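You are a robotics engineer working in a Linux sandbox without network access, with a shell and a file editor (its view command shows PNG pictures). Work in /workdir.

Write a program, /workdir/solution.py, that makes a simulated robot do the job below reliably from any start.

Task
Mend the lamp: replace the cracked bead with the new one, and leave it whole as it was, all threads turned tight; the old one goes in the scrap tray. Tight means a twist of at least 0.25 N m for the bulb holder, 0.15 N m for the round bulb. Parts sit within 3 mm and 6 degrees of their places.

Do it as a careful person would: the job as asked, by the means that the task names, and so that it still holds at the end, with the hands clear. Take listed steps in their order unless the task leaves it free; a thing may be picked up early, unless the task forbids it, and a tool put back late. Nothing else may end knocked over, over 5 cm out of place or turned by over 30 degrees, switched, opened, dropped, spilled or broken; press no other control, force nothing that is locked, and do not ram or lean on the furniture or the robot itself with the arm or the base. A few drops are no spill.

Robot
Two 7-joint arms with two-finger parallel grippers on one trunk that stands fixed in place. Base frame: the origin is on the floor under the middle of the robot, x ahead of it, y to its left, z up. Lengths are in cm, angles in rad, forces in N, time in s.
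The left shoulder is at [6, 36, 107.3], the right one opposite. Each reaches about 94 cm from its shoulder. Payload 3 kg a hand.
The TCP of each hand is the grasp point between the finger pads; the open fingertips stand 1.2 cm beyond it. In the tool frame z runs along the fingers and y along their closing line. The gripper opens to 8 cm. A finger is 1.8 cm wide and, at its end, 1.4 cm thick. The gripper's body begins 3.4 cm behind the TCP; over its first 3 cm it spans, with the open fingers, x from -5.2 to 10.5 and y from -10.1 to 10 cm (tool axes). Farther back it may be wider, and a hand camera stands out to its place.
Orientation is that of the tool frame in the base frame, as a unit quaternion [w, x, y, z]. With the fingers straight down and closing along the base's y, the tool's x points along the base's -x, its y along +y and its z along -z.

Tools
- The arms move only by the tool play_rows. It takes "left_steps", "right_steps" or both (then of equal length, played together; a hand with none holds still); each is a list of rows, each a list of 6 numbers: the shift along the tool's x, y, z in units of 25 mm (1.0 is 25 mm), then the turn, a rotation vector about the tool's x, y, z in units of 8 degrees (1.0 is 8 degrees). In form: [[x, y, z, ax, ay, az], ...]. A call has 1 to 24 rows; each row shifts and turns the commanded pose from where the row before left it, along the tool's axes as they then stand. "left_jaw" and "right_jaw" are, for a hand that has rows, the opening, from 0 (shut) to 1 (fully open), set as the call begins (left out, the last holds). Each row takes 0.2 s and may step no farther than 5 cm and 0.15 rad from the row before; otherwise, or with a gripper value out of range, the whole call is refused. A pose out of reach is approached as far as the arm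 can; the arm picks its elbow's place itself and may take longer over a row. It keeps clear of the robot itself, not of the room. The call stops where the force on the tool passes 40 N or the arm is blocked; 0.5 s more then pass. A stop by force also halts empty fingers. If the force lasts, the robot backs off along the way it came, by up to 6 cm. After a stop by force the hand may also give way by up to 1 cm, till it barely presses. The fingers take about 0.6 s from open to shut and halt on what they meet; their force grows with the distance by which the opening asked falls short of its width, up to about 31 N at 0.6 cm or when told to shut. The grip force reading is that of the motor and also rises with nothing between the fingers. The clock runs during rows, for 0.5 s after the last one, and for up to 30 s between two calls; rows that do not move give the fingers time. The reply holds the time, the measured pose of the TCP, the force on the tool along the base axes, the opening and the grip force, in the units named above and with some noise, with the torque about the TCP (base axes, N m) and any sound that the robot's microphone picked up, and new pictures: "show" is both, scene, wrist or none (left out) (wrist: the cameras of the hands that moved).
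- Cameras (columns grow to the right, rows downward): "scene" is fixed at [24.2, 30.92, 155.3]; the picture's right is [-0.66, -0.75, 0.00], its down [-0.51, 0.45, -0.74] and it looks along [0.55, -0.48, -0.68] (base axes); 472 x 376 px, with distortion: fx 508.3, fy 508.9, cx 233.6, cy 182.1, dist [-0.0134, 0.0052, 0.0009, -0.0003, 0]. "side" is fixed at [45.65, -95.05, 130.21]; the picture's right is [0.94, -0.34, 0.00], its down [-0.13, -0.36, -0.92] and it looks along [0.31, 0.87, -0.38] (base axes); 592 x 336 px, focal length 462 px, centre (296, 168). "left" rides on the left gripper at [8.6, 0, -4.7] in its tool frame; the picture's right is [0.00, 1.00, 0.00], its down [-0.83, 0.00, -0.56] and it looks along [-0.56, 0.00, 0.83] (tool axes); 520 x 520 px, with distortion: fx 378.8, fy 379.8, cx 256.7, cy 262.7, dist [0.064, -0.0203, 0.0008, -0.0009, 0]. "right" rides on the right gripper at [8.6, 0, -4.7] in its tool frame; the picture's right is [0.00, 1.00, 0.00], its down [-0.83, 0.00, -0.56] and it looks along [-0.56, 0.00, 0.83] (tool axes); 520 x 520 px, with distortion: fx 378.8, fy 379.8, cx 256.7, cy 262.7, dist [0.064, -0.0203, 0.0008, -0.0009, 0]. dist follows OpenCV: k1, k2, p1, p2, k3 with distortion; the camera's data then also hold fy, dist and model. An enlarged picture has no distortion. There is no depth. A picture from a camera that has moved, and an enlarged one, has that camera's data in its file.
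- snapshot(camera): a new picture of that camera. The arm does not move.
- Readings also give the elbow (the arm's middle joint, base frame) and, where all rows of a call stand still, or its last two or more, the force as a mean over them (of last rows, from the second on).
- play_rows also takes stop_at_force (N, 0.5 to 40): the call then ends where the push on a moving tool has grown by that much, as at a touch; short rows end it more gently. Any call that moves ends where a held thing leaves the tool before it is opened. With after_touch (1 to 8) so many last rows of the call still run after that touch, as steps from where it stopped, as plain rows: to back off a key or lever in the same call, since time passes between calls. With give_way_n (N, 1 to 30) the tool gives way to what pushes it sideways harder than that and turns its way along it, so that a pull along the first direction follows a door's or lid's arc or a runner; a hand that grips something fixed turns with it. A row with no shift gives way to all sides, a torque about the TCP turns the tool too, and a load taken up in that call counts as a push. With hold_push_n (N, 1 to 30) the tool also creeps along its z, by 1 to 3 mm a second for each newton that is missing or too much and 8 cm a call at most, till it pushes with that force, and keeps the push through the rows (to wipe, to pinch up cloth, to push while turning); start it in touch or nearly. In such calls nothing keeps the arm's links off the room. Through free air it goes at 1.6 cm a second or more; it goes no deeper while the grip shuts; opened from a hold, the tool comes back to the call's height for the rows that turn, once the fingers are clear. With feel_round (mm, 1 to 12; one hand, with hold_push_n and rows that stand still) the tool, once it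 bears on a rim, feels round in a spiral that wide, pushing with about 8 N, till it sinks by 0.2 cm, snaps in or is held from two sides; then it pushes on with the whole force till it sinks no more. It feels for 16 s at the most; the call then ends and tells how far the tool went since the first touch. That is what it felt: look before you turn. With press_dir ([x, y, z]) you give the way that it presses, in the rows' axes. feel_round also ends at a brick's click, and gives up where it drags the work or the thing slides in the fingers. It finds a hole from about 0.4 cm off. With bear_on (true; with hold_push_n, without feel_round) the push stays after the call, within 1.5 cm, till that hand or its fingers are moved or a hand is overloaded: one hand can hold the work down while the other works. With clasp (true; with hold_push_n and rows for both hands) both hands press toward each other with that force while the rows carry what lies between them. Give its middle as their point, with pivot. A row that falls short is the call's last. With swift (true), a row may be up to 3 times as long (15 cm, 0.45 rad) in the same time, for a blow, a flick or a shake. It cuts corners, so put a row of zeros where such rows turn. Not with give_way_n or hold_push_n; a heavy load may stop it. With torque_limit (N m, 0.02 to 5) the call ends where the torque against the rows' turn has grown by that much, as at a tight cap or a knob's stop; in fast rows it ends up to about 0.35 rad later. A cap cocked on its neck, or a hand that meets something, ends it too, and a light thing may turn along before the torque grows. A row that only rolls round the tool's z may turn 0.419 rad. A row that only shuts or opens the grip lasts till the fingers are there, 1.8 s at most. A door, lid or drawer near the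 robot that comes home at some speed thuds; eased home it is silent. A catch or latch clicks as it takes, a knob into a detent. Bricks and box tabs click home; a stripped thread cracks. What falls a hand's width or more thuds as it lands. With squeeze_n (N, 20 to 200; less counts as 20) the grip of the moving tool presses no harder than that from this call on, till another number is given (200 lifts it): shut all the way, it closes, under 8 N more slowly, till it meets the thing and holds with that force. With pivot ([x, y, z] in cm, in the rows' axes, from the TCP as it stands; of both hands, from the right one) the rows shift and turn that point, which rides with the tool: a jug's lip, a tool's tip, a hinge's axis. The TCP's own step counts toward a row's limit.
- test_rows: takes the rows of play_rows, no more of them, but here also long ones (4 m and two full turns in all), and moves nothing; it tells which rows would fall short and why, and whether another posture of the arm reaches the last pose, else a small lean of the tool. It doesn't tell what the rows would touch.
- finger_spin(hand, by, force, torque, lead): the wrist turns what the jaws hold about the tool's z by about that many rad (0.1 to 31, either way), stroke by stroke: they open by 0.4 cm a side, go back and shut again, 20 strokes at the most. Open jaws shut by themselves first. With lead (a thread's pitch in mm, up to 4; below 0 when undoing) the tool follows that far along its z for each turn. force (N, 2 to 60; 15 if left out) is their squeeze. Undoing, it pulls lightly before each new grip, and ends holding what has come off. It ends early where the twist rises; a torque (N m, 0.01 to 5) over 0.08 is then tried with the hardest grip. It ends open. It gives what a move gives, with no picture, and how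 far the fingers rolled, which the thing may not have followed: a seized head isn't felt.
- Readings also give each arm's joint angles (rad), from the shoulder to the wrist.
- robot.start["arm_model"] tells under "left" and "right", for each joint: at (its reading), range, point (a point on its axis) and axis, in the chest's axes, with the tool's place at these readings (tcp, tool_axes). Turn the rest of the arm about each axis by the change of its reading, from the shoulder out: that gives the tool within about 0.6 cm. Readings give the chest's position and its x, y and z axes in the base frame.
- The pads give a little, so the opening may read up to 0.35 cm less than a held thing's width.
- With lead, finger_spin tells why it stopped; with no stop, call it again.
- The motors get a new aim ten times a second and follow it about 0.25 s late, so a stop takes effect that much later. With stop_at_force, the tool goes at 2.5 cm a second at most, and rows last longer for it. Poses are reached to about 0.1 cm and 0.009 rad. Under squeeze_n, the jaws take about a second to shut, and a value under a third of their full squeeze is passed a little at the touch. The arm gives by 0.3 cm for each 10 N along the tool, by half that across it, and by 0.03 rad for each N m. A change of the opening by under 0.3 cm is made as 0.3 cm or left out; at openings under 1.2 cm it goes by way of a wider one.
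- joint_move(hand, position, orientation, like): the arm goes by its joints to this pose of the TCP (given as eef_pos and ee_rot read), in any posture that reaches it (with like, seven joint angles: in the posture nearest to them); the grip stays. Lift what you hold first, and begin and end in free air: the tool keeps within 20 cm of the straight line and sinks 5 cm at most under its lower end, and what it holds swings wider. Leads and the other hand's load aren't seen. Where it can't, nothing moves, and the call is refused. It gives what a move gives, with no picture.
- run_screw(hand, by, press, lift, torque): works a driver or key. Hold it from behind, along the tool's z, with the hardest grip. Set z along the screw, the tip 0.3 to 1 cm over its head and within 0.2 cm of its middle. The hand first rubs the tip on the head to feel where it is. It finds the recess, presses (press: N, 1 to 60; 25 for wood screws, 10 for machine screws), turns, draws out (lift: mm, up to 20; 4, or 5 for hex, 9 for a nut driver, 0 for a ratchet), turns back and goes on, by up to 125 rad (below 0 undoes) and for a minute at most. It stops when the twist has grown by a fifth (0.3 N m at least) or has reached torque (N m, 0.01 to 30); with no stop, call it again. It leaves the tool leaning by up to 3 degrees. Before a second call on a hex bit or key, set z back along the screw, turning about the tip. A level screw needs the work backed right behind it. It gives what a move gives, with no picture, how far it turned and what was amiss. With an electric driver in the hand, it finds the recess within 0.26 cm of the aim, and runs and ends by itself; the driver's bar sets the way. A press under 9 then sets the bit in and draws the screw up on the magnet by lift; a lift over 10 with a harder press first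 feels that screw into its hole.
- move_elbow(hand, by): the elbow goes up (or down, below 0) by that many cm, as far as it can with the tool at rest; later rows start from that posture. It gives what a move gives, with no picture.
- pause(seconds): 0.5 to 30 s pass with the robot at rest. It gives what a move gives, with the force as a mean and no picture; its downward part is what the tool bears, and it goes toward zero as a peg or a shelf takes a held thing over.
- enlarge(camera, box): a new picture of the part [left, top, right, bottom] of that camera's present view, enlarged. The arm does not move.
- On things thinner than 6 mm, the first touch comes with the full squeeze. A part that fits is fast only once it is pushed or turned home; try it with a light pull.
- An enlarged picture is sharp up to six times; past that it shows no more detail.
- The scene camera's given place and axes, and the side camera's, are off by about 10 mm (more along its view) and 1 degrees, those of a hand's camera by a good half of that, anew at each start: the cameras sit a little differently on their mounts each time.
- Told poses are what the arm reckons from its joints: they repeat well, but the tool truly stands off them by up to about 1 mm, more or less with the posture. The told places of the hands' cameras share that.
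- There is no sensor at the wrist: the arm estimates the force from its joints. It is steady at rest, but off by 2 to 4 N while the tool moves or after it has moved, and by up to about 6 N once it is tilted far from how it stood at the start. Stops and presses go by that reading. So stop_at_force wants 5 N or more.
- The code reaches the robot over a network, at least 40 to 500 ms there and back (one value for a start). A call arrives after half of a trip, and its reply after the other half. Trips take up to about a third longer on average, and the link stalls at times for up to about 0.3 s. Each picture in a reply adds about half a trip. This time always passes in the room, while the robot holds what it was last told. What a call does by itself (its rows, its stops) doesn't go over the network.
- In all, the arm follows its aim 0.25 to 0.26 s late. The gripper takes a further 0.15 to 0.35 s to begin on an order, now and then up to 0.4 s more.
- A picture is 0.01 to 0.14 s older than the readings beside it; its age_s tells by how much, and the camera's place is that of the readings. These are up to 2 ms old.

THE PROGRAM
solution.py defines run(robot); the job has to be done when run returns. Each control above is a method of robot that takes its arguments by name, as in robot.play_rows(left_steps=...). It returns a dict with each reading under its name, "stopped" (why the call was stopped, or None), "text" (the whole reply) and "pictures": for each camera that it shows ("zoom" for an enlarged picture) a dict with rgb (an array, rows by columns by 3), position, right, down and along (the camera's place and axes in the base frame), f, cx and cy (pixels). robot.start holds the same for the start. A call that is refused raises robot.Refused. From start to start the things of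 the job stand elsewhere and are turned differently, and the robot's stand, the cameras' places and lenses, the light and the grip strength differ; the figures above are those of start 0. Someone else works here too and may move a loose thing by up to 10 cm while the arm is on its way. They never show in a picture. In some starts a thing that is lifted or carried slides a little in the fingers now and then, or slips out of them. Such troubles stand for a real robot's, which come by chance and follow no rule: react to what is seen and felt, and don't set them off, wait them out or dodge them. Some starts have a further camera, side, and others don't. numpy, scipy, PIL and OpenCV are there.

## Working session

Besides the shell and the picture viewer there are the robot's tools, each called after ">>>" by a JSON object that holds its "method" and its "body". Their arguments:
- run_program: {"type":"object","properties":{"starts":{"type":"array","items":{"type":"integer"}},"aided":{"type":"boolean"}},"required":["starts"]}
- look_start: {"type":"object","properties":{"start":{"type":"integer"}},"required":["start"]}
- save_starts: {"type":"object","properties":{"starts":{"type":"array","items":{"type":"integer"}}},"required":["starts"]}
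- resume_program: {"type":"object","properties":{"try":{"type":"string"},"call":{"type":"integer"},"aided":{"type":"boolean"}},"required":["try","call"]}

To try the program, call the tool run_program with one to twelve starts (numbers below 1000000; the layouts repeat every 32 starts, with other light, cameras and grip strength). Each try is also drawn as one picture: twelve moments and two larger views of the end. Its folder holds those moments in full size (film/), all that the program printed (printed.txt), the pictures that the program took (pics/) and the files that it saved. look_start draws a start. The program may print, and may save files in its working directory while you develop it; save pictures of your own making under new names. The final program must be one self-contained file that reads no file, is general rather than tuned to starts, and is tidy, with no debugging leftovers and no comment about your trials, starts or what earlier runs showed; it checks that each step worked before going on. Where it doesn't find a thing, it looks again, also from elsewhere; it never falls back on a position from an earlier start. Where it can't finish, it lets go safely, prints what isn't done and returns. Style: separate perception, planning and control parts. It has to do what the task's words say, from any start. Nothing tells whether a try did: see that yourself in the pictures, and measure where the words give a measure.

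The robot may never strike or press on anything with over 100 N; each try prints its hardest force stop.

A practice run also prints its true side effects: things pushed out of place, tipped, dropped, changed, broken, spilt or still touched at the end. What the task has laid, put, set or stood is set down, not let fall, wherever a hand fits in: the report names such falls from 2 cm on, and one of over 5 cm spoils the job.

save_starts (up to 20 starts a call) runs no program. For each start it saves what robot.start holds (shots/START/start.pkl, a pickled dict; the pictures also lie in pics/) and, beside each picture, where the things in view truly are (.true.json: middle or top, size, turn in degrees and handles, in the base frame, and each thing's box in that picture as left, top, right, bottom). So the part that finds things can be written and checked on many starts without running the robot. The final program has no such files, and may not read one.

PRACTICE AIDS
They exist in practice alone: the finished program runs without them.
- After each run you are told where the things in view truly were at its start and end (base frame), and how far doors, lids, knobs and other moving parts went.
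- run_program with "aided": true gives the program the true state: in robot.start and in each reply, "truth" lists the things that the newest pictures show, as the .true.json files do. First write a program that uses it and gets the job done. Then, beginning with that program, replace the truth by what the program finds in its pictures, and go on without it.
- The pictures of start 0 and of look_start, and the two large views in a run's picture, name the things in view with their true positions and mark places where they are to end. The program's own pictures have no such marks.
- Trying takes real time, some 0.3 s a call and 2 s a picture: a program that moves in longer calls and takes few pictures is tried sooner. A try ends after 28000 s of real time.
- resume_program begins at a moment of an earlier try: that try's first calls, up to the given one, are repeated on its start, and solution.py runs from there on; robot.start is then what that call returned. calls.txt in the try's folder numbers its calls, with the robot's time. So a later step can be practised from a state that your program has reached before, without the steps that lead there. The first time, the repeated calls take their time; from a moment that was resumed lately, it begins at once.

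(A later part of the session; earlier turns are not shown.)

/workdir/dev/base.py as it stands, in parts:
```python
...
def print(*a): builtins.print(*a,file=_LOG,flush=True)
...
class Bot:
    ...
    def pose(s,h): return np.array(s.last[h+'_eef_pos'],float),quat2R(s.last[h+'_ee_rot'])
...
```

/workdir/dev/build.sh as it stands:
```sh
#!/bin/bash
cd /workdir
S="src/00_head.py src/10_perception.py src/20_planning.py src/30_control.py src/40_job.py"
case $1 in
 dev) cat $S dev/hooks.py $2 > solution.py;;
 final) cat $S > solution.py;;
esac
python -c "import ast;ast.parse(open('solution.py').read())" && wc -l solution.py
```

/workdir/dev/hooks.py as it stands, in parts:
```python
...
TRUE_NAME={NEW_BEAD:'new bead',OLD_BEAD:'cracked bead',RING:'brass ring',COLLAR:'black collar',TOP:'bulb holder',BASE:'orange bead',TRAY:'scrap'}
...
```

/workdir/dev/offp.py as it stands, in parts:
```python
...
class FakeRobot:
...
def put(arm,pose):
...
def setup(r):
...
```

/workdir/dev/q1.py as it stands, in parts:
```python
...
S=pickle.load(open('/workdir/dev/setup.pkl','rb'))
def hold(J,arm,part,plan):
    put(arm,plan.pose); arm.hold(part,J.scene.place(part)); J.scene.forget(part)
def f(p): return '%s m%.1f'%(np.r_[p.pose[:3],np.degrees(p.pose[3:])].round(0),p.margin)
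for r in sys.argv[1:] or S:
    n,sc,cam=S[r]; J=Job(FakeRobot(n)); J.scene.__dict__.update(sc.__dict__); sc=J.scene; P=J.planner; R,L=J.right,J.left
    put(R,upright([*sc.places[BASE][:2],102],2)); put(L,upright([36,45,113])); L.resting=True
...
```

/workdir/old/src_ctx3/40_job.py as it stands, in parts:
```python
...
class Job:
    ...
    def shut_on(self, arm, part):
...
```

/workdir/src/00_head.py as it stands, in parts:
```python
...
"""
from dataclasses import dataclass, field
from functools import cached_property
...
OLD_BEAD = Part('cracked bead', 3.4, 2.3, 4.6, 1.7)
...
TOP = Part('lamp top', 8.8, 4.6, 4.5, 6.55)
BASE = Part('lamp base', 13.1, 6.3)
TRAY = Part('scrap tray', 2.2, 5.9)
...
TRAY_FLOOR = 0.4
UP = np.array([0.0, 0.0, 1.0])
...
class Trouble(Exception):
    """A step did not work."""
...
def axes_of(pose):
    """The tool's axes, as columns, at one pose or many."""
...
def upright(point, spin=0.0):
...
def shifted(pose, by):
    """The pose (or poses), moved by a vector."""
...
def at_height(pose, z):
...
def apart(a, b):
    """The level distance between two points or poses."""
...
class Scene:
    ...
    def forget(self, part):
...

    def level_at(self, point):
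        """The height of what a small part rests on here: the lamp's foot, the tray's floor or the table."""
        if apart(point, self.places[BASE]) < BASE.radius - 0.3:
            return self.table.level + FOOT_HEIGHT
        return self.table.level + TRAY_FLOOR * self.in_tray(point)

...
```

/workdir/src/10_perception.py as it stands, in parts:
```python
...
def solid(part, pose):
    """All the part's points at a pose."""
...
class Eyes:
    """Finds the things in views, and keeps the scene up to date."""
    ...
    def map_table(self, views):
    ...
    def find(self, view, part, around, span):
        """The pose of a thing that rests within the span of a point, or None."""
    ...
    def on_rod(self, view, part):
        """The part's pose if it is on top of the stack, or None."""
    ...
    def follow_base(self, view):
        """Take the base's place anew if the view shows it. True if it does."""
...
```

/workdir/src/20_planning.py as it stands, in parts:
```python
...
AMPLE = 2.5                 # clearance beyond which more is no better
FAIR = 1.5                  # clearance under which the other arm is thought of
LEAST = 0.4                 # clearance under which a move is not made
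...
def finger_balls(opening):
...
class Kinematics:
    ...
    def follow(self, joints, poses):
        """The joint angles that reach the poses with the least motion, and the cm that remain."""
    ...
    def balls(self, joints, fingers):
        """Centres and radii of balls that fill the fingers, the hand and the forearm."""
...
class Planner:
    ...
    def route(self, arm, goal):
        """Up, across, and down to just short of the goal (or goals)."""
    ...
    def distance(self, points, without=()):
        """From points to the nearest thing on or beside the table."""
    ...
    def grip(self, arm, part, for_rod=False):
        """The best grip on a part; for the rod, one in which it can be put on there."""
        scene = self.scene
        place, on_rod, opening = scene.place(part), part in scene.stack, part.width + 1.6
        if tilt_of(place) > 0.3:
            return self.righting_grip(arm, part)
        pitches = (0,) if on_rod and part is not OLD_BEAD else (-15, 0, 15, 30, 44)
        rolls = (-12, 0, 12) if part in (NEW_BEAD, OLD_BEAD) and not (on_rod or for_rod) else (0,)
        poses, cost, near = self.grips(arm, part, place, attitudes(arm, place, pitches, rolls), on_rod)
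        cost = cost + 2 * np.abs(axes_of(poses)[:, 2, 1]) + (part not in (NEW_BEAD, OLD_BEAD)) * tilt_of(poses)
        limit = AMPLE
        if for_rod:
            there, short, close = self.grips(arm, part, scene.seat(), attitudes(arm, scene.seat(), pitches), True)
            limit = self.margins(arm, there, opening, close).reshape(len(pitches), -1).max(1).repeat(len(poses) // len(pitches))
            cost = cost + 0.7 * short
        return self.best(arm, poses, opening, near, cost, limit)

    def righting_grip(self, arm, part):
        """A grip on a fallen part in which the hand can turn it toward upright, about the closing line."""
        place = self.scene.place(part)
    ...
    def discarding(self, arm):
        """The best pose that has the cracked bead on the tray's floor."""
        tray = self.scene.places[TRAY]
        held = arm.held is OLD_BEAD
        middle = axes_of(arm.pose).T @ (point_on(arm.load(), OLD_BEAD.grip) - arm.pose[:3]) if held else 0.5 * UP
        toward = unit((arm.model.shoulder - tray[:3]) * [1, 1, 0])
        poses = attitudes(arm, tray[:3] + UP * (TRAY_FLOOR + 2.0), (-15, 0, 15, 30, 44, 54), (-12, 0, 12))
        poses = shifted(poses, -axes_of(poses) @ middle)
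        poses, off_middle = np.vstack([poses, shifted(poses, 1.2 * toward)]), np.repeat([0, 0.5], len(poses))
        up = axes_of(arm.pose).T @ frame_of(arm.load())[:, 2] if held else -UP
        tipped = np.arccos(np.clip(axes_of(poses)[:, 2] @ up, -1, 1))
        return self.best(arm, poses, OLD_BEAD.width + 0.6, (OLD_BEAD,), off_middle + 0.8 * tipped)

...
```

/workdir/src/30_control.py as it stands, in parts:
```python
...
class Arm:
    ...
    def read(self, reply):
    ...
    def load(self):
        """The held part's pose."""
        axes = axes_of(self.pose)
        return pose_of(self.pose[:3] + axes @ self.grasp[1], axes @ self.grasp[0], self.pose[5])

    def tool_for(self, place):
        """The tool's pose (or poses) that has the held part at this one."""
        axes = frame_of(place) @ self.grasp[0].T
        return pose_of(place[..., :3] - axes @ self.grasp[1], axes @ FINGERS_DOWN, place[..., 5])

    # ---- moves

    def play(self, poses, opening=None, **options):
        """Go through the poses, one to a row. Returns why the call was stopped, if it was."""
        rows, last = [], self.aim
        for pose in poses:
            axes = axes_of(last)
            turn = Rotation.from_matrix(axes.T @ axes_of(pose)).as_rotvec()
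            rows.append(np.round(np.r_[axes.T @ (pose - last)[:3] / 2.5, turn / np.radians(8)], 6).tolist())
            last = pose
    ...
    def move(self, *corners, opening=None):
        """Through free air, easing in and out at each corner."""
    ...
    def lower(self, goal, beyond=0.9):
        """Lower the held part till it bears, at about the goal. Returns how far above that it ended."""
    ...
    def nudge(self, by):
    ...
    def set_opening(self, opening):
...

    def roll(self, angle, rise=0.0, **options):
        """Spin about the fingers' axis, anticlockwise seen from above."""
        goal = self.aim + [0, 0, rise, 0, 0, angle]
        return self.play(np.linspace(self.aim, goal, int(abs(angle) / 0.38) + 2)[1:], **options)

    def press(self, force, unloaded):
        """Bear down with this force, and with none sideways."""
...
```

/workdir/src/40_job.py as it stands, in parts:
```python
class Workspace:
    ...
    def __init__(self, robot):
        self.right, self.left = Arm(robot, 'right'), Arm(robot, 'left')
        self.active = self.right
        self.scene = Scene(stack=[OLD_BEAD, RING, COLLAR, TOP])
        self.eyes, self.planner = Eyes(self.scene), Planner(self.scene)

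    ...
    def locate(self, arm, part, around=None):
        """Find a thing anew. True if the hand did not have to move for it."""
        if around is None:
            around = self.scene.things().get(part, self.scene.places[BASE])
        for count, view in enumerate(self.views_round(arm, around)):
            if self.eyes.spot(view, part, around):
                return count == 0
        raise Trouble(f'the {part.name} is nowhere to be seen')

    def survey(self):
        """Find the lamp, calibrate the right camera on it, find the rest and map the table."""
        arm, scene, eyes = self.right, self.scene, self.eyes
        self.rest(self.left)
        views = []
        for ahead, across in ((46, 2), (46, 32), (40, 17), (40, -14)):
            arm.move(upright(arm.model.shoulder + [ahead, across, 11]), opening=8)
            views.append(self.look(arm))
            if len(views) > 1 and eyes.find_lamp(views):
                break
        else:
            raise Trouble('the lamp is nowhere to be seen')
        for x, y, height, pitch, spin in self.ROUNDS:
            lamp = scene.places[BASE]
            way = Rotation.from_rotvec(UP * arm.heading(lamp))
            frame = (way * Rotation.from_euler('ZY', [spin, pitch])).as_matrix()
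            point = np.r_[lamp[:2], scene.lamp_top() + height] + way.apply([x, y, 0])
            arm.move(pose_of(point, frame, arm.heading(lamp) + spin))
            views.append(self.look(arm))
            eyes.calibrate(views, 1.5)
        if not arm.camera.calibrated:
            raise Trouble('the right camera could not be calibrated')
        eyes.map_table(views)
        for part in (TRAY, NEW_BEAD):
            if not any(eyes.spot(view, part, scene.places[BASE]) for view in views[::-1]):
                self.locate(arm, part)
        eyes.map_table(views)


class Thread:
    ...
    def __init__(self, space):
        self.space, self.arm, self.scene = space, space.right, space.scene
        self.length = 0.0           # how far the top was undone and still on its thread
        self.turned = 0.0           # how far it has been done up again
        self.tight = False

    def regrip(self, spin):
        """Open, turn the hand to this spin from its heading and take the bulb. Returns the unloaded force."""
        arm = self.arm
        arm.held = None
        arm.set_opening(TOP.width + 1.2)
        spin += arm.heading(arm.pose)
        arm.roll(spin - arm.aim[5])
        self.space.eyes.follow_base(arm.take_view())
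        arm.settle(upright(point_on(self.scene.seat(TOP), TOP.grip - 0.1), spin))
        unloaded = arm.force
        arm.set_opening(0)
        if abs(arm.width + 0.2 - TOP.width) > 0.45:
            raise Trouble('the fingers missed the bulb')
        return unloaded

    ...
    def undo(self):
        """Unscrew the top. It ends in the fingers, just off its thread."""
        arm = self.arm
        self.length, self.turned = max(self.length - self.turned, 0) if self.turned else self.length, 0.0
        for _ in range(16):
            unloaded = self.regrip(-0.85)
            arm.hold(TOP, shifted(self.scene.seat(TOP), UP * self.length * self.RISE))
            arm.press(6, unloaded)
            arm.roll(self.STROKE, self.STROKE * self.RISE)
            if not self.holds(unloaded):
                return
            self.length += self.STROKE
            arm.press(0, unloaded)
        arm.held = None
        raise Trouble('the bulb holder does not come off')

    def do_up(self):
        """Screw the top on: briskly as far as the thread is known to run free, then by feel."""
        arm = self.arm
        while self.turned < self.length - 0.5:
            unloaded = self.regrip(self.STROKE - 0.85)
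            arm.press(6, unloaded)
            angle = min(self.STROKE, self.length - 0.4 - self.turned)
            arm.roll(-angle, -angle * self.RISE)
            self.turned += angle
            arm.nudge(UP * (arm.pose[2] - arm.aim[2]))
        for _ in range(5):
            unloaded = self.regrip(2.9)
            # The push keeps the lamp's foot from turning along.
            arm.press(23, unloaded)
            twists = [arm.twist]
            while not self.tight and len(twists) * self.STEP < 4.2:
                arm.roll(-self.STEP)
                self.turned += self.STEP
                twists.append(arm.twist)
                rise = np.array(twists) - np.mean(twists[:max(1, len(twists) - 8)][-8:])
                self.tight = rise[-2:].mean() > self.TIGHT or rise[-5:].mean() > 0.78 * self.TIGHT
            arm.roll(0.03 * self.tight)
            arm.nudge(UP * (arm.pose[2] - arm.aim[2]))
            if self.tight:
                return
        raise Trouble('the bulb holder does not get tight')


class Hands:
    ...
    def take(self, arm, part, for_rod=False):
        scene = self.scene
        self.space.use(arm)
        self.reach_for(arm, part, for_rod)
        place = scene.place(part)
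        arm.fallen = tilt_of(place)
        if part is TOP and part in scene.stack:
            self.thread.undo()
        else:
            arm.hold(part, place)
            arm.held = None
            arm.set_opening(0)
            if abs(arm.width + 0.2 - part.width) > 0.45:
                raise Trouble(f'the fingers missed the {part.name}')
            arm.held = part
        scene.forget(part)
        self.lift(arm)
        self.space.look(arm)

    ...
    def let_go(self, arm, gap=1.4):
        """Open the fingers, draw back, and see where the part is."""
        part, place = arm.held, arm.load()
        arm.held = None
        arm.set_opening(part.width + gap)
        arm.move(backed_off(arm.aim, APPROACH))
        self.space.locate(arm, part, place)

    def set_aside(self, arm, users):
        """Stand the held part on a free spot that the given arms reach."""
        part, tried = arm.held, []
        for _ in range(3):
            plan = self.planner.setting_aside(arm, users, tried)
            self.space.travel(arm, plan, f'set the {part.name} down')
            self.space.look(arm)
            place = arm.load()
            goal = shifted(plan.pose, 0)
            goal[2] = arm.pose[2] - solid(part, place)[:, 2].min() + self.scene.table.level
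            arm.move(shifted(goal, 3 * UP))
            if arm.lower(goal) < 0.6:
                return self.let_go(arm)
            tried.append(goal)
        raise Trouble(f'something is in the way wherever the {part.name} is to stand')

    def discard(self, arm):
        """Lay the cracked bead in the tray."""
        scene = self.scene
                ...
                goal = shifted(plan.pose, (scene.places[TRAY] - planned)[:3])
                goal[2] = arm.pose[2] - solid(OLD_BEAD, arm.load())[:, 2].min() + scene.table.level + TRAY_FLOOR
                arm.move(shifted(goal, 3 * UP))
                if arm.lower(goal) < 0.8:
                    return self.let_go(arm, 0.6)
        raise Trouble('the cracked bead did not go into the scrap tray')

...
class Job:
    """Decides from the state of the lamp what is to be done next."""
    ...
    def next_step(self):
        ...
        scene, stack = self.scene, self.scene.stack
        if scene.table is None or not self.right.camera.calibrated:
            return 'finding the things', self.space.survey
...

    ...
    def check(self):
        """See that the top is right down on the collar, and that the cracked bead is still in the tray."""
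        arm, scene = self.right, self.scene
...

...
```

```bash
cd /workdir/dev && cat >> offp.py <<'EOF'
PARTS={p.name:p for p in TRUE_NAME}
def job_of(r,S={}):
    if not S: S.update(pickle.load(open('/workdir/dev/setup.pkl','rb')))
    n,sc,cam=S[r]; J=Job(FakeRobot(n)); J.scene.table=sc.table; J.scene.places={PARTS[p.name]:v.copy() for p,v in sc.places.items()}; J.scene.stack=[PARTS[p.name] for p in sc.stack]; J.right.camera=cam
    return J
EOF
python - <<'EOF'
s=open('q1.py').read()
s=s.replace("n,sc,cam=S[r]; J=Job(FakeRobot(n)); J.scene.__dict__.update(sc.__dict__);","J=job_of(r);")
open('q1.py','w').write(s)
EOF
time python q1.py | grep -v -E "collar|ring|lamp top"
```

```text
019_start0 lamp [ 70.61 -19.76] bead [72.    0.51] tray [86.11 -8.07] front 57.5 left 6.5
   discard R [ 86.  -8.  77.   8. -17. -14.] m1.4 L [  85.   -8.   77.    2.  -44. -178.] m-15.7
   old [ 71. -20.  83.  44.   1. -89.] m2.5 disc [ 86.  -8.  77.  -6. -29. 168.] m2.4 hand [ 63.  -6.  76. -27. -35. 142.] m2.5
   new R rod [ 72.   0.  76.  39.  20. -63.] m2.5 R [72.  1. 76.  0.  0. 40.] m2.5 L [ 72.   0.  76.   2. -15.   6.] m2.5
   mount new bead [ 72.   0.  76.  39.  20. -63.] m2.5 [ 71. -20.  83.  43.   9. -78.] m2.5
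   vantage [ 61. -11. 106.   0.   0. -41.] m2.5 [ 74. -12. 101.   0.   0.  19.] m2.5 t 4.0
020_start1 lamp [68.37  3.52] bead [60.47 16.57] tray [82.18 12.63] front 51.5 left 21.5
   discard R [ 81.  12.  77.  36. -27. 221.] m-1.5 L [  82.   13.   77.    9.  -12. -143.] m2.1
   old [ 69.   3.  83.  38.  22. -59.] m2.5 disc [ 81.  12.  77.  36. -27. 221.] m-1.5 hand [ 57.  -2.  76. -24. -37. 148.] m2.5
   new R rod [ 60.  17.  76. -24. -37. 147.] m2.5 R [ 60.  16.  76.  10. -11.  44.] m2.5 L [ 60.  17.  76.  -5. -14. -20.] m2.5
   mount new bead [ 60.  17.  76. -24. -37. 147.] m2.5 [ 68.   4.  83. -31. -31. 135.] m2.5
   vantage [ 61.   7.  99.   0.   0. -28.] m2.5 [ 71.   6. 101.   0.   0.  33.] m0.6 t 4.2
020_start2 lamp [78.26 -6.66] bead [58.02  6.2 ] tray [74.14  7.95] front 51.5 left 16.5
   discard R [74.  8. 77. 12. -8. 56.] m1.9 L [74.  8. 77. 13. -8. 58.] m2.1
   old [ 78.  -7.  83.  43.   7. -81.] m2.5 disc [74.  8. 77. 14. -6. 67.] m2.0 hand [ 62.  -6.  76. -33. -29. 131.] m2.5
   new R rod [ 58.   6.  76.  40.  19. -64.] m2.5 R [58.  6. 76.  0.  0. 39.] m2.5 L [ 58.   6.  76.   0.   0. -30.] m2.5
   mount new bead [ 58.   6.  76.  40.  19. -64.] m2.5 [ 78.  -7.  83.  43.   7. -81.] m2.5
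   vantage [ 71.  -2.  99.   0.   0. -31.] m2.5 [ 63.   1. 101.   0.   0.  33.] m2.5 t 4.3
020_start3 lamp [ 76.65 -24.43] bead [ 68.91 -11.65] tray [86.16 -6.94] front 62.5 left 1.5
   discard R [ 86.  -7.  77.   5. -18.  53.] m1.0 L [  85.   -6.   77.  -11.  -44. -182.] m-1.3
   old [ 77. -25.  83.  44.   6. -82.] m2.5 disc [ 86.  -7.  77.   6. -29. 192.] m1.3 hand [ 77. -25.  91.  44.   6. -82.] m-inf
   new R rod [ 69. -11.  76. -43.  -9. 101.] m2.5 R [ 69. -12.  76.   0.   0.  21.] m2.5 L [ 69. -12.  76.  -9. -12. -37.] m2.5
   mount new bead [ 69. -11.  76. -43.  -9. 101.] m2.5 [ 77. -24.  83. -43.  -8. 101.] m2.5
   vantage [ 61. -11. 100. -13. -15. -41.] m2.5 [ 74. -11. 101.   0.   0.  20.] m2.5 t 4.2
020_start4 lamp [ 63.97 -18.61] bead [ 83.79 -25.53] tray [ 81.35 -14.44] front 52.5 left 1.5
   discard R [ 81. -14.  77.   0.   0.  27.] m2.5 L [  80.  -14.   77.  -11.  -43. -194.] m-1.0
   old [ 64. -19.  83.  21.  38. -29.] m2.5 disc [ 81. -14.  77.   0.   0.  27.] m2.4 hand [ 63.  -5.  76. -26. -35. 143.] m2.5
   new R rod [ 84. -26.  76.   2. -15.   8.] m2.5 R [ 84. -26.  76.   2. -15.   8.] m2.5 L [  83.  -25.   76.  -19.  -41. -217.] m-247.1
   mount new bead [ 84. -26.  76.   2. -15.   8.] m2.5 [ 64. -19.  83.   4. -14.  17.] m2.5
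   vantage [ 58. -13.  99.   0.   0. -43.] m2.5 [ 69. -18. 101.   0.   0.  16.] m2.5 t 4.4
020_start5 lamp [ 80.03 -11.25] bead [65.38 -7.78] tray [79.74  3.1 ] front 52.5 left 11.5
   discard R [ 80.   3.  77.   7. -13.  28.] m1.5 L [ 80.   3.  77.   8. -13.  33.] m2.2
   old [ 80. -11.  83. -32. -30. 133.] m2.5 disc [ 80.   3.  77.   8. -13. 211.] m1.9 hand [ 64.   2.  76. -16. -41. 159.] m2.5
   new R rod [ 65.  -7.  76. -39. -20. 117.] m2.5 R [65. -8. 76.  0.  0. 25.] m2.5 L [ 65.  -8.  76.   0.   0. -36.] m2.5
   mount new bead [ 65.  -7.  76. -39. -20. 117.] m2.5 [ 80. -11.  83. -32. -30. 133.] m2.5
   vantage [ 60.  -4. 100.  -7. -19. -21.] m2.5 [ 69.  -3. 101.   0.   0.  28.] m2.5 t 4.4
020_start6 lamp [ 73.91 -18.86] bead [70.95 -6.69] tray [86.72 -6.42] front 57.5 left 6.5
   discard R [ 86.  -6.  77.  -6. -32. 149.] m1.6 L [  85.   -6.   77.  -19.  -41. -193.] m-4.7
   old [ 74. -19.  83.  44.   1. -89.] m2.5 disc [ 86.  -6.  77.  -6. -32. 149.] m1.6 hand [ 63. -11.  76. -30. -33. 138.] m2.5
   new R rod [ 71.  -6.  76. -29. -33. 139.] m2.5 R [ 71.  -7.  76.   0.   0. -22.] m2.5 L [ 71.  -7.  76.   0.   0. -33.] m2.5
   mount new bead [ 71.  -6.  76. -29. -33. 139.] m2.5 [ 74. -19.  83. -42. -12. 106.] m2.5
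   vantage [ 64. -11. 106.   0.   0. -39.] m2.5 [ 75. -11. 101.   0.   0.  20.] m2.5 t 4.3
020_start7 lamp [ 69.13 -11.47] bead [ 82.33 -11.74] tray [86.77 -0.63] front 56.5 left 11.5
   discard R [ 85.  -1.  77.   2. -30. 184.] m-0.3 L [  86.   -1.   77.   -4.  -44. -185.] m0.1
   old [ 69. -12.  83.  32.  30. -48.] m2.5 disc [ 86.  -1.  77.  -6. -44. 173.] m-0.6 hand [ 65.   2.  76. -36. -25. 124.] m2.5
   new R rod [ 82. -12.  76. -12.  -9. -51.] m2.3 R [ 82. -12.  76. -12.  -9. -51.] m2.3 L [  82.  -12.   76.   -5.  -45. -174.] m-15.1
   mount new bead [ 82. -12.  76. -12.  -9. -51.] m2.3 [ 69. -12.  83.   5. -14.  21.] m2.5
   vantage [ 63.  -7.  99.   0.   0. -37.] m2.5 [ 75.  -6. 101.   0.   0.  24.] m2.5 t 4.2
020_start8 lamp [ 71.98 -12.93] bead [76.26 13.42] tray [86.96 -3.52] front 57.5 left 16.5
   discard R [ 87.  -3.  77. -12. -44. 177.] m0.6 L [  86.   -3.   77.  -22.  -38. -209.] m0.6
   old [ 72. -13.  83.  38.  21. -61.] m2.5 disc [ 87.  -3.  77. -12. -44. 177.] m0.6 hand [ 65.   2.  76. -40. -17. 113.] m2.5
   new R rod [ 76.  13.  76.   3. -44. 184.] m2.0 R [ 76.  13.  76.  16. -42. 189.] m2.5 L [76. 13. 76. 12. -9. 51.] m2.5
   mount new bead [ 76.  13.  76.   3. -44. 184.] m2.0 [ 72. -13.  83.  -9. -43. 168.] m2.5
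   vantage [ 65.  -8.  99.   0.   0. -37.] m2.5 [ 75.  -8. 101.   0.   0.  22.] m2.5 t 4.4
020_start9 lamp [ 67.83 -30.27] bead [ 72.58 -18.34] tray [ 83.04 -14.84] front 52.5 left 1.5
   discard R [ 83. -15.  77. -10. -11. -42.] m2.2 L [  82.  -14.   77.  -13.  -52. -194.] m-16.5
   old [ 68. -30.  83. -34.  28.  51.] m2.5 disc [ 83. -15.  77.   8. -13. 210.] m2.5 hand [ 61. -12.  76. -35. -26. 126.] m2.5
   new R rod [ 72. -18.  76. -34. -28. 129.] m2.5 R [ 73. -18.  76.   0.   0.  15.] m2.5 L [  72.  -18.   76.  -20.  -22. -223.] m2.5
   mount new bead [ 72. -18.  76. -34. -28. 129.] m2.5 [ 68. -30.  83. -34.  28.  51.] m2.5
   vantage [ 53. -15. 100. -15. -14. -47.] m2.5 [ 71. -18. 101.   0.   0.  15.] m2.5 t 4.3
020_start10 lamp [ 72.11 -13.4 ] bead [68.79  4.22] tray [86.47  2.84] front 56.5 left 11.5
   discard R [ 85.   2.  77.   1. -45. 193.] m0.0 L [  86.    3.   77.    7.  -44. -171.] m0.7
   old [ 72. -14.  83.  44.   4. -84.] m2.5 disc [ 86.   3.  77.   6. -54. 186.] m-0.3 hand [ 62.  -4.  76. -18. -40. 155.] m2.5
   new R rod [ 68.   4.  76. -24. -37. 147.] m2.5 R [69.  4. 76.  0.  0. 33.] m2.5 L [69.  4. 76.  0.  0. 19.] m2.5
   mount new bead [ 68.   4.  76. -24. -37. 147.] m2.5 [ 72. -13.  83. -37. -23. 122.] m2.5
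   vantage [ 66.  -8.  99.   0.   0. -37.] m2.5 [ 75.  -3. 101.   0.   0.  26.] m2.2 t 4.1
020_start11 lamp [ 63.41 -15.32] bead [78.12  3.74] tray [79.69 -8.68] front 52.5 left 11.5
   discard R [ 80.  -9.  77.   0.   0. -25.] m2.3 L [  79.   -9.   77.  -12.  -28. -203.] m1.8
   old [ 64. -15.  83. -36.  26.  54.] m2.5 disc [ 80.  -9.  77.   0.   0. -25.] m2.3 hand [ 64.  -0.  76. -25. -36. 146.] m2.5
   new R rod [ 78.   4.  76.  10. -11.  40.] m2.5 R [ 78.   4.  76.  10. -11.  40.] m2.5 L [ 78.   4.  76.  11. -11.  45.] m2.5
   mount new bead [ 78.   4.  76.  10. -11.  40.] m2.5 [ 63. -15.  83.   5. -14.  20.] m2.5
   vantage [ 57. -10.  99.   0.   0. -42.] m2.5 [ 68. -13. 101.   0.   0.  20.] m2.5 t 4.0
020_start12 lamp [76.3  -6.98] bead [65.09 11.01] tray [78.24  6.36] front 51.5 left 16.5
   discard R [ 78.   6.  77.   8. -13.  30.] m1.7 L [ 78.   6.  77.   0.   0. -34.] m2.3
   old [ 76.  -7.  83. -36. -26. 126.] m2.5 disc [ 78.   6.  77.   6. -32. 211.] m1.9 hand [ 62.  -1.  76.  -8. -43. 170.] m2.5
   new R rod [ 65.  11.  76.  -3. -44. 176.] m2.5 R [ 65.  11.  76.   9. -12.  39.] m2.5 L [ 65.  11.  76.  -0. -15.  -0.] m2.5
   mount new bead [ 65.  11.  76.  -3. -44. 176.] m2.5 [ 76.  -7.  83. -30. -32. 137.] m2.5
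   vantage [ 69.  -3.  99.   0.   0. -31.] m2.5 [ 67.  -0. 101.   0.   0.  30.] m2.5 t 4.0
real	0m55.637s
user	0m54.268s
sys	0m1.510s
```

```bash
cd /workdir/dev && cat >> offp.py <<'EOF'
def why(P,arm,goal,opening,without=()):
    model, fingers = arm.model, finger_balls(opening); goals=goal[None]
    corners = [np.broadcast_to(p, goals.shape) for p in [arm.aim, *P.route(arm, goals), goals]]
    joints = np.tile(arm.joints, (len(goals), 1)); out=[]
    for leg, steps in enumerate((6, 12, 4, 3)):
        for share in np.arange(1, steps + 1) / steps:
            joints, short = model.follow(joints, corners[leg] + share * (corners[leg + 1] - corners[leg]))
        centres, radii = model.balls(joints, fingers); c = (P.distance(centres, without) - radii)[0]; n=len(fingers)
        above = (centres[..., 2] - radii - P.scene.table.level)[0]
        lim=np.minimum(joints - model.limits[:, 0], model.limits[:, 1] - joints)[0]
        k=n+c[n:].argmin()
        out.append('leg%d fing %.1f body %.1f(#%d %s) above %.1f q4 %.2f lim %.2f(%d) short %.2f'%(leg,c[:n].min()*4,c[k],k-n,centres[0,k].round(0),above[n:].min()+.7,joints[0,3],lim.min(),lim.argmin()+1,short[0]))
    return '\n      '.join(out[2:])
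EOF
cat > q2.py <<'EOF'
from offp import *
def f(p): return '%s m%.1f'%(np.r_[p.pose[:3],np.degrees(p.pose[3:])].round(0),p.margin)
for r in ('020_start7','020_start8','020_start10','020_start3','020_start1'):
    J=job_of(r); sc=J.scene; P=J.planner; R,L=J.right,J.left; sc.stack=[]
    put(R,upright([*sc.places[BASE][:2],102],2)); put(L,upright([36,45,113])); L.resting=True
    print(r,sc.places[TRAY],sc.places[BASE][:2])
    for a in (R,L):
        p=P.discarding(a); print('  ',a.side,f(p),'\n     ',why(P,a,p.pose,5.2,(OLD_BEAD,)))
EOF
python q2.py; grep -h "discard" -A14 ../runs/020_start7/log.txt | cut -c1-170 | head -40
```

```text
020_start7 [86.77 -0.63 73.87  0.    0.    0.79] [ 69.13 -11.47]
   right [ 87.  -1.  77.   2. -32. 204.] m-0.6 
      leg2 fing 11.5 body 3.2(#23 [68. -8. 95.]) above 8.9 q4 1.03 lim 0.54(2) short 0.00
      leg3 fing -0.4 body -0.6(#23 [70. -8. 91.]) above 4.7 q4 0.58 lim 0.24(2) short 0.22
   left [  86.   -1.   77.   -4.  -44. -185.] m0.1 
      leg2 fing 10.7 body 2.7(#9 [77.  7. 87.]) above 7.6 q4 1.09 lim 0.55(2) short 0.00
      leg3 fing 1.4 body 1.4(#14 [79. -0. 79.]) above 4.0 q4 0.63 lim 0.23(2) short 0.05
020_start8 [86.96 -3.52 73.99  0.    0.    1.12] [ 71.98 -12.93]
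   right [ 87.  -3.  77. -12. -44. 177.] m0.6 
      leg2 fing 8.4 body 2.8(#13 [76. -8. 88.]) above 7.4 q4 1.10 lim 0.58(2) short 0.00
      leg3 fing 0.9 body 0.6(#23 [69. -8. 90.]) above 3.9 q4 0.74 lim 0.32(2) short 0.01
   left [  86.   -3.   77.  -22.  -38. -209.] m0.6 
      leg2 fing 10.8 body 4.7(#8 [75. -6. 84.]) above 7.6 q4 1.15 lim 0.51(2) short 0.00
      leg3 fing 0.7 body 2.5(#2 [84.  3. 81.]) above 4.0 q4 0.68 lim 0.19(2) short 0.04
020_start10 [86.47  2.84 73.95  0.    0.    1.67] [ 72.11 -13.4 ]
   right [ 85.   2.  77.   1. -45. 193.] m0.0 
      leg2 fing 8.6 body 2.2(#0 [76. 10. 83.]) above 7.4 q4 1.12 lim 0.57(2) short 0.00
      leg3 fing 0.0 body 0.9(#0 [80. 10. 79.]) above 3.9 q4 0.71 lim 0.29(2) short 0.02
   left [  86.    3.   77.    7.  -44. -171.] m0.7 
      leg2 fing 10.7 body 1.5(#0 [78. 10. 84.]) above 7.6 q4 1.15 lim 0.60(2) short 0.00
      leg3 fing 0.7 body 0.7(#0 [81. 10. 81.]) above 4.0 q4 0.81 lim 0.36(2) short 0.01
020_start3 [86.16 -6.94 74.07  0.    0.    1.85] [ 76.65 -24.43]
   right [ 86.  -7.  77.   5. -18.  53.] m1.0 
      leg2 fing 12.9 body 6.5(#14 [84. -5. 89.]) above 9.1 q4 1.04 lim 0.60(2) short 0.00
      leg3 fing 2.2 body 2.7(#7 [80. -4. 81.]) above 4.3 q4 0.72 lim 0.36(2) short 0.01
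   left [  85.   -6.   77.  -11.  -44. -182.] m-1.3 
      leg2 fing 8.9 body 5.0(#15 [84. -4. 90.]) above 7.4 q4 1.06 lim 0.51(2) short 0.00
      leg3 fing 0.1 body 2.0(#14 [78. -4. 79.]) above 4.0 q4 0.62 lim 0.21(2) short 0.41
020_start1 [82.18 12.63 73.97  0.    0.    1.63] [68.37  3.52]
   right [ 81.  12.  77.  36. -27. 221.] m-1.5 
      leg2 fing 9.0 body 0.4(#21 [69.  6. 90.]) above 7.4 q4 1.12 lim 0.36(2) short 0.00
      leg3 fing -1.5 body -1.4(#22 [69. -1. 89.]) above 3.9 q4 0.57 lim 0.07(2) short 0.10
   left [  82.   13.   77.    9.  -12. -143.] m2.1 
      leg2 fing 16.5 body 3.4(#15 [87. 16. 89.]) above 11.6 q4 1.16 lim 0.69(2) short 0.00
      leg3 fing 2.1 body 2.5(#15 [88. 17. 84.]) above 6.8 q4 1.04 lim 0.56(2) short 0.00
> plan_discard right
> choose right [86.28 -1.   76.7 ] 1.60 5.60 (scrap tray, cracked bead) True
< choose ([85.32 -0.79 77.96 -0.14 -0.65 -0.87], 1.32) cpu 0.8
< plan_discard ([85.32 -0.79 77.96 -0.14 -0.65 -0.87], 1.32) cpu 0.8
> plan_discard left
> choose left [86.29 -0.19 76.7 ] 1.60 5.60 (scrap tray, cracked bead) True
< choose ([85.3  -0.18 77.96 -0.   -0.66  0.34], 1.67) cpu 0.7
< plan_discard ([85.3  -0.18 77.96 -0.   -0.66  0.34], 1.67) cpu 0.7
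> set_aside right (right, left)
> travel right [64.53  2.22 77.32  0.    0.    0.78]
      [150] 242.6 r n11  [64.59  2.25 82.2 ] F [ 0.3 -0.7 -0.9] M 0.05 w 4.4 q4 1.56 q7 0.03
   IN HAND cracked bead [ 0.09 -0.12  3.3 ] expected [0.03 0.01 3.32] tilt 0
> lower right [64.53  2.22 77.32  0.    0.    0.78]
      [152] 245.5 r n11 stop_at_force=8 [64.51  2.25 78.03] F [ 0.7 -0.7  0.4] M 0.1 w 4.4 q4 1.53 q7 0.04
      [153] 248.8 r n18 stop_at_force=5 [64.57  2.28 77.32] F [-0.3 -1.4  0.8] M 0.05 w 4.4 q4 1.52 q7 0.04 stopped in row 13 (right hand): the force on the tool changed 
< lower -0.00 cpu 0.0
> let_go right
      [154] 249.8 r n1 right_jaw=0.75 [64.57  2.28 77.33] F [-0.2 -1.4  0.8] M 0.07 w 6.01 q4 1.52 q7 0.04
      [155] 250.9 r n2  [64.54  2.24 82.31] F [ 0.7 -2.7 -0.8] M -0.02 w 6.01 q4 1.56 q7 0.02
> rest right
      [157] 256.5 r n24  [ 36.21 -45.16  93.27] F [ 0.7 -0.5 -0.2] M 0.04 w 6.01 q4 2.96 q7 -0.36
      [158] 258.7 r n8  [ 36.2  -45.14 113.41] F [ 0.6 -0.6 -0.2] M 0.0 w 6.01 q4 2.60 q7 -0.36
--
> discard left
> plan_discard left
> choose left [86.29 -0.19 76.7 ] 1.60 5.60 (scrap tray, cracked bead) True
< choose ([85.33  0.02 77.96 -0.14 -0.65 -0.96], 2.50) cpu 0.7
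< plan_discard ([85.33  0.02 77.96 -0.14 -0.65 -0.96], 2.50) cpu 0.7
> travel left [85.33  0.02 77.96 -0.14 -0.65 -0.96]
      [168] 278.9 l n24  [82.32  0.73 81.89] F [-0.7 -0.5 -3.1] M -0.13 w 4.47 q4 1.25 q7 -0.09
   IN HAND cracked bead [ 0.71 -0.68  2.9 ] expected [-0.01 -0.06  3.25] tilt 38
      [171] 280.4 l n3  [85.38  0.01 80.47] F [-1.4 -0.1 -3.2] M -0.01 w 4.47 q4 0.98 q7 -0.18
> lower left [85.33  0.02 77.66 -0.14 -0.65 -0.96]
      [172] 282.2 l n6 stop_at_force=8 [85.31  0.09 78.45] F [-1.5 -1.1 -1.4] M 0.12 w 4.47 q4 0.93 q7 -0.17
      [173] 285.8 l n18 stop_at_force=5 [85.32  0.06 77.66] F [-2.1 -1.3 -0.9] M 0.05 w 4.47 q4 0.91 q7 -0.17 stopped in row 15 (left hand): the force on the tool changed
< lower -0.00 cpu 0.0
> let_go left
      [174] 287.0 l n1 left_jaw=0.75 [85.35  0.06 77.92] F [-1.4 -0.3  1.7] M -0.06 w 5.94 q4 0.91 q7 -0.18
      [175] 287.9 l n2  [82.25  0.67 81.42] F [-1.1 -1.  -3. ] M -0.18 w 5.96 q4 1.25 q7 -0.08
> rest left
```

```bash
cd /workdir && python - <<'EOF'
import re
def sub(f,a,b):
    s=open(f).read(); assert s.count(a)==1,(f,a,s.count(a)); open(f,'w').write(s.replace(a,b))
H,P,PL,C,J=[f'src/{n}.py' for n in('00_head','10_perception','20_planning','30_control','40_job')]
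sub(H,'''    def level_at(self, point):''','''    def put(self, part, pose):
        """Note where a part is: on the rod or elsewhere."""
        self.forget(part)
        if part is not TRAY and apart(pose, self.places[BASE]) < 1.0:
            self.stack.append(part)
        else:
            self.places[part] = pose

    def level_at(self, point):''')
sub(P,'''        scene = self.scene
        if part is BASE:
            return self.follow_base(view)
        was_on_rod = part in scene.stack
        if was_on_rod:
            self.follow_base(view)
        scene.forget(part)
        if part is not TRAY and TOP not in scene.stack and self.on_rod(view, part) is not None:
            scene.stack.append(part)
            return was_on_rod or self.follow_base(view)
        for span in (3, 40):
            pose = self.find(view, part, around, span)
            if pose is not None:
                scene.places[part] = pose
                return True
        return False
''','''        scene = self.scene
        if part is BASE:
            return self.follow_base(view)
        if part in scene.stack:
            self.follow_base(view)
        below = [p for p in scene.stack if p is not part]
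        without = Eyes(replace(scene, stack=below))
        pose = None if part is TRAY or TOP in below else without.on_rod(view, part)
        for span in (3, 40):
            pose = without.find(view, part, around, span) if pose is None else pose
        if pose is not None:
            scene.put(part, pose)
        return pose is not None
''')
sub(H,'from dataclasses import dataclass, field','from dataclasses import dataclass, field, replace')
sub(PL,'''        poses = shifted(poses, -axes_of(poses) @ middle)
        poses, off_middle = np.vstack([poses, shifted(poses, 1.2 * toward)]), np.repeat([0, 0.5], len(poses))
''','''        poses = shifted(poses, -axes_of(poses) @ middle)
        # A far tray may be reached only with the bead off its middle, or a little short of its floor.
        nearer, higher = np.repeat([(0, 0), (1.2, 0), (1.2, 0.6), (1.2, 1.2)], len(poses), axis=0).T
        poses = shifted(np.tile(poses, (4, 1)), np.outer(nearer, toward) + np.outer(higher, UP))
''')
sub(PL,"(OLD_BEAD,), off_middle + 0.8 * tipped)","(OLD_BEAD,), 0.4 * nearer + 1.5 * higher + 0.8 * tipped)")
sub(J,'''                goal[2] = arm.pose[2] - solid(OLD_BEAD, arm.load())[:, 2].min() + scene.table.level + TRAY_FLOOR
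                arm.move(shifted(goal, 3 * UP))
                if arm.lower(goal) < 0.8:
''','''                resting = arm.height_to_rest(scene.table.level + TRAY_FLOOR)
                goal[2] = max(goal[2] - 0.35, resting)
                arm.move(shifted(goal, 3 * UP))
                if arm.lower(goal, 0.9 * (goal[2] == resting)) < 0.8:
''')
sub(J,'''            place = arm.load()
            goal = shifted(plan.pose, 0)
            goal[2] = arm.pose[2] - solid(part, place)[:, 2].min() + self.scene.table.level
''','''            goal = at_height(plan.pose, arm.height_to_rest(self.scene.table.level))
''')
sub(C,'''    # ---- moves
''','''    def height_to_rest(self, level):
        """The TCP's height at which the held part would touch this level."""
        return self.pose[2] + level - solid(self.held, self.load())[:, 2].min()

    # ---- moves
''')
sub(J,'''            arm.hold(part, place)
            arm.held = None
            arm.set_opening(0)
            if abs(arm.width + 0.2 - part.width) > 0.45:
                raise Trouble(f'the fingers missed the {part.name}')
            arm.held = part
''','''            arm.shut_on(part)
            arm.hold(part, place)
''')
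sub(C,'''    def roll(self''','''    def shut_on(self, part):
        self.set_opening(0)
        if abs(self.width + 0.2 - part.width) > 0.45:
            raise Trouble(f'the fingers missed the {part.name}')

    def roll(self''')
sub(J,'''        arm.set_opening(0)
        if abs(arm.width + 0.2 - TOP.width) > 0.45:
            raise Trouble('the fingers missed the bulb')
''','''        arm.shut_on(TOP)
''')
sub(J,'''        arm.set_opening(part.width + gap)
''','''        self.scene.put(part, place)
        arm.set_opening(part.width + gap)
''')
sub(J,'''                return count == 0
        raise''','''                return count == 0
        if part is not BASE:
            self.scene.forget(part)
        raise''')
sub(J,'''        self.length = 0.0           # how far the top was undone and still on its thread
        self.turned = 0.0           # how far it has been done up again
''','''        self.slack = 0.0            # how far the top is known to turn before it comes to its seat
''')
sub(J,'''        self.length, self.turned = max(self.length - self.turned, 0) if self.turned else self.length, 0.0
''','')
sub(J,"UP * self.length * self.RISE","UP * self.slack * self.RISE")
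sub(J,"self.length += self.STROKE","self.slack += self.STROKE")
sub(J,'''        while self.turned < self.length - 0.5:
            unloaded = self.regrip(self.STROKE - 0.85)
            arm.press(6, unloaded)
            angle = min(self.STROKE, self.length - 0.4 - self.turned)
            arm.roll(-angle, -angle * self.RISE)
            self.turned += angle
            arm.nudge(UP * (arm.pose[2] - arm.aim[2]))
        for _ in range(5):''','''        while self.slack > 0.5:
            unloaded = self.regrip(self.STROKE - 0.85)
            arm.press(6, unloaded)
            angle = min(self.STROKE, self.slack - 0.4)
            resisted = arm.roll(-angle, -angle * self.RISE, torque_limit=0.25)
            self.slack = 0.0 if resisted else self.slack - angle
            arm.nudge(UP * (arm.pose[2] - arm.aim[2]))
        for _ in range(8):''')
sub(J,'''                self.turned += self.STEP
''','')
sub(J,'''"""See that the top is right down on the collar, and that the cracked bead is still in the tray."""''','''"""See that the top is right down on the collar."""''')
sub(J,'''        self.active = self.right
''','''        self.active = self.right
        self.surveyed = False
''')
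sub(J,'''                self.locate(arm, part)
        eyes.map_table(views)
''','''                self.locate(arm, part)
        eyes.map_table(views)
        self.surveyed = True
''')
sub(J,"if scene.table is None or not self.right.camera.calibrated:","if not self.space.surveyed:")
EOF
dev/build.sh dev && cd dev && python q2.py
```

```text
1658 solution.py
020_start7 [86.77 -0.63 73.87  0.    0.    0.79] [ 69.13 -11.47]
   right [ 85.  -1.  78. -10. -44. 179.] m1.2 
      leg2 fing 14.1 body 2.2(#9 [76.  8. 87.]) above 8.6 q4 1.15 lim 0.61(2) short 0.00
      leg3 fing 2.5 body 1.2(#23 [68. -6. 91.]) above 5.1 q4 0.83 lim 0.38(2) short 0.00
   left [  85.   -0.   77.   -5.  -54. -185.] m1.1 
      leg2 fing 10.4 body 2.6(#0 [77.  9. 83.]) above 6.2 q4 1.15 lim 0.59(2) short 0.00
      leg3 fing 1.2 body 1.7(#14 [78.  1. 78.]) above 3.3 q4 0.81 lim 0.35(2) short 0.01
020_start8 [86.96 -3.52 73.99  0.    0.    1.12] [ 71.98 -12.93]
   right [ 87.  -3.  77. -12. -44. 177.] m0.6 
      leg2 fing 8.4 body 2.8(#13 [76. -8. 88.]) above 7.4 q4 1.10 lim 0.58(2) short 0.00
      leg3 fing 0.9 body 0.6(#23 [69. -8. 90.]) above 3.9 q4 0.74 lim 0.32(2) short 0.01
   left [  86.   -3.   77.  -22.  -38. -209.] m0.6 
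      leg2 fing 10.8 body 4.7(#8 [75. -6. 84.]) above 7.6 q4 1.15 lim 0.51(2) short 0.00
      leg3 fing 0.7 body 2.5(#2 [84.  3. 81.]) above 4.0 q4 0.68 lim 0.19(2) short 0.04
020_start10 [86.47  2.84 73.95  0.    0.    1.67] [ 72.11 -13.4 ]
   right [ 85.   2.  77.   1. -45. 193.] m0.8 
      leg2 fing 10.9 body 2.1(#0 [76. 10. 84.]) above 8.0 q4 1.13 lim 0.59(2) short 0.00
      leg3 fing 1.1 body 0.8(#0 [80. 10. 80.]) above 4.5 q4 0.74 lim 0.31(2) short 0.01
   left [  86.    3.   77.    7.  -44. -171.] m0.7 
      leg2 fing 10.7 body 1.5(#0 [78. 10. 84.]) above 7.6 q4 1.15 lim 0.60(2) short 0.00
      leg3 fing 0.7 body 0.7(#0 [81. 10. 81.]) above 4.0 q4 0.81 lim 0.36(2) short 0.01
020_start3 [86.16 -6.94 74.07  0.    0.    1.85] [ 76.65 -24.43]
   right [ 86.  -7.  77.   5. -18.  53.] m1.0 
      leg2 fing 12.9 body 6.5(#14 [84. -5. 89.]) above 9.1 q4 1.04 lim 0.60(2) short 0.00
      leg3 fing 2.2 body 2.7(#7 [80. -4. 81.]) above 4.3 q4 0.72 lim 0.36(2) short 0.01
   left [  85.   -6.   77.  -11.  -44. -182.] m-1.3 
      leg2 fing 8.9 body 5.0(#15 [84. -4. 90.]) above 7.4 q4 1.06 lim 0.51(2) short 0.00
      leg3 fing 0.1 body 2.0(#14 [78. -4. 79.]) above 4.0 q4 0.62 lim 0.21(2) short 0.41
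020_start1 [82.18 12.63 73.97  0.    0.    1.63] [68.37  3.52]
   right [ 81.  12.  77.  36. -27. 221.] m-1.5 
      leg2 fing 9.0 body 0.4(#21 [69.  6. 90.]) above 7.4 q4 1.12 lim 0.36(2) short 0.00
      leg3 fing -1.5 body -1.4(#22 [69. -1. 89.]) above 3.9 q4 0.57 lim 0.07(2) short 0.10
   left [  82.   13.   77.    9.  -12. -143.] m2.1 
      leg2 fing 16.5 body 3.4(#15 [87. 16. 89.]) above 11.6 q4 1.16 lim 0.69(2) short 0.00
      leg3 fing 2.1 body 2.5(#15 [88. 17. 84.]) above 6.8 q4 1.04 lim 0.56(2) short 0.00
```

```bash
cd /workdir && sed -i 's/^FAIR = 1.5 /FAIR = 1.0 /' src/20_planning.py && dev/build.sh dev
```

```text
1658 solution.py
```

>>> {"method": "run_program", "body": {"starts": [0,1], "aided": true}}

```text
start 0: the program ran to its end; ended at 1366 s after 520 calls; force stops 1, the hardest at 51 N; side effects: none; picture: runs/021_start0/film.png
truly, at the start (base frame, cm): marble lamp foot middle [70.8, -19.7, 80.5], turned -109.0 degrees; orange bead middle [70.6, -19.6, 77.9], turned -109.0 degrees; brass ring middle [70.6, -19.6, 80.1], turned -109.0 degrees; new bead middle [71.9, 0.8, 75.7], turned 101.0 degrees; brass ring middle [70.6, -19.6, 84.5], turned -109.0 degrees; black collar middle [70.6, -19.6, 85.6], turned -109.0 degrees; green enamel shade middle [70.6, -19.6, 89.1], turned -109.0 degrees; bulb holder middle [70.6, -19.6, 87.9], turned -109.0 degrees; round bulb middle [70.6, -19.6, 91.5], turned -109.0 degrees; cracked bead middle [70.6, -19.6, 82.3], turned -109.0 degrees; scrap top [86.3, -7.6, 74.4], turned -60.0 degrees
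truly, at the end (base frame, cm): marble lamp foot middle [71.3, -37.2, 80.5], turned -105.0 degrees; orange bead middle [71.1, -37.2, 77.9], turned -105.0 degrees; brass ring middle [71.1, -37.2, 80.1], turned -105.0 degrees; new bead middle [71.1, -37.1, 82.3], turned 35.0 degrees; brass ring middle [71.1, -37.1, 84.5], turned -39.0 degrees; black collar middle [71.1, -37.2, 85.6], turned -79.0 degrees; green enamel shade middle [71.1, -37.1, 89.5], turned 148.0 degrees; bulb holder middle [71.1, -37.2, 88.3], turned 168.0 degrees; round bulb middle [71.1, -37.2, 91.9], turned 168.0 degrees; cracked bead middle [85.4, -8.0, 76.1], turned 0.0 degrees; scrap top [86.3, -7.6, 74.4], turned -60.0 degrees; drying tea towel middle [68.9, 39.8, 118.6], its own corners [[69.4, 28.9, 106.8], [69.6, 50.9, 108.5], [68.3, 49.8, 107.4], [68.7, 27.9, 109.3]], 6% lying open
Not done, stopped at finding the lamp top: the lamp top is nowhere to be seen.
shot(camera='scene')
                                  ~~~~~~~~~~~~^^^^^^^^^^^^^^^^
  File "solution.py", line 1618, in g
    state=dict(places={p.name:v.tolist() for p,v in J.scene.places.items()},stack=[p.name for p in J.scene.stack],held=a and a.held and [a.held.name,a.load().tolist()],mount=a and a.camera.mount.tolist(),grey=a and a.camera.grey is not None and a.camera.grey.tolist())))+'\n'); _IDX.flush()
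                                                                                                                             ^^^^^^
AttributeError: 'Scene' object has no attribute 'held'

start 1: the program ran to its end; ended at 877 s after 420 calls; force stops 0; side effects: none; picture: runs/021_start1/film.png
truly, at the start (base frame, cm): marble lamp foot middle [68.6, 3.4, 80.5], turned -100.0 degrees; orange bead middle [68.4, 3.5, 77.9], turned -100.0 degrees; brass ring middle [68.4, 3.5, 80.1], turned -100.0 degrees; new bead middle [60.5, 16.6, 75.7], turned 178.0 degrees; brass ring middle [68.4, 3.5, 84.5], turned -100.0 degrees; black collar middle [68.4, 3.5, 85.6], turned -100.0 degrees; green enamel shade middle [68.4, 3.5, 89.1], turned -100.0 degrees; bulb holder middle [68.4, 3.5, 87.9], turned -100.0 degrees; round bulb middle [68.4, 3.5, 91.5], turned -100.0 degrees; cracked bead middle [68.4, 3.5, 82.3], turned -100.0 degrees; scrap top [82.4, 12.7, 74.4], turned -86.0 degrees; drying tea towel middle [63.9, 54.8, 118.6], its own corners [[64.4, 43.9, 106.8], [64.6, 65.9, 108.5], [63.3, 64.8, 107.4], [63.7, 42.9, 109.3]], 6% lying open; bulb stand middle [80.0, -13.0, 75.0], turned -90.0 degrees; silver valve middle [80.2, -34.7, 79.1], turned -90.0 degrees
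truly, at the end (base frame, cm): marble lamp foot middle [69.0, 2.0, 80.5], turned -98.0 degrees; orange bead middle [68.7, 2.1, 77.9], turned -98.0 degrees; brass ring middle [68.7, 2.1, 80.1], turned -98.0 degrees; new bead middle [68.7, 2.1, 82.3], turned 180.0 degrees; brass ring middle [68.7, 2.1, 84.5], turned 70.0 degrees; black collar middle [68.7, 2.1, 85.6], turned -102.0 degrees; green enamel shade middle [68.8, 2.0, 89.1], turned 151.0 degrees; bulb holder middle [68.8, 2.1, 87.9], turned 159.0 degrees; round bulb middle [68.8, 2.1, 91.5], turned 159.0 degrees; cracked bead middle [82.7, 12.7, 76.1], turned -14.0 degrees; scrap top [82.4, 12.7, 74.4], turned -86.0 degrees; drying tea towel middle [63.9, 54.8, 118.6], its own corners [[64.4, 43.9, 106.8], [64.6, 65.9, 108.5], [63.3, 64.8, 107.4], [63.7, 42.9, 109.3]], 6% lying open; drying tea towel middle [72.0, 54.1, 95.2], its own corners [[73.3, 41.8, 85.4], [73.2, 64.2, 85.2], [71.4, 65.7, 84.1], [71.3, 43.3, 83.9]], 5% lying open
The lamp is mended and the cracked bead is in the tray.
shot(camera='scene')
                                  ~~~~~~~~~~~~^^^^^^^^^^^^^^^^
  File "solution.py", line 1618, in g
    state=dict(places={p.name:v.tolist() for p,v in J.scene.places.items()},stack=[p.name for p in J.scene.stack],held=a and a.held and [a.held.name,a.load().tolist()],mount=a and a.camera.mount.tolist(),grey=a and a.camera.grey is not None and a.camera.grey.tolist())))+'\n'); _IDX.flush()
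                                                                                                                             ^^^^^^
AttributeError: 'Scene' object has no attribute 'held'
```

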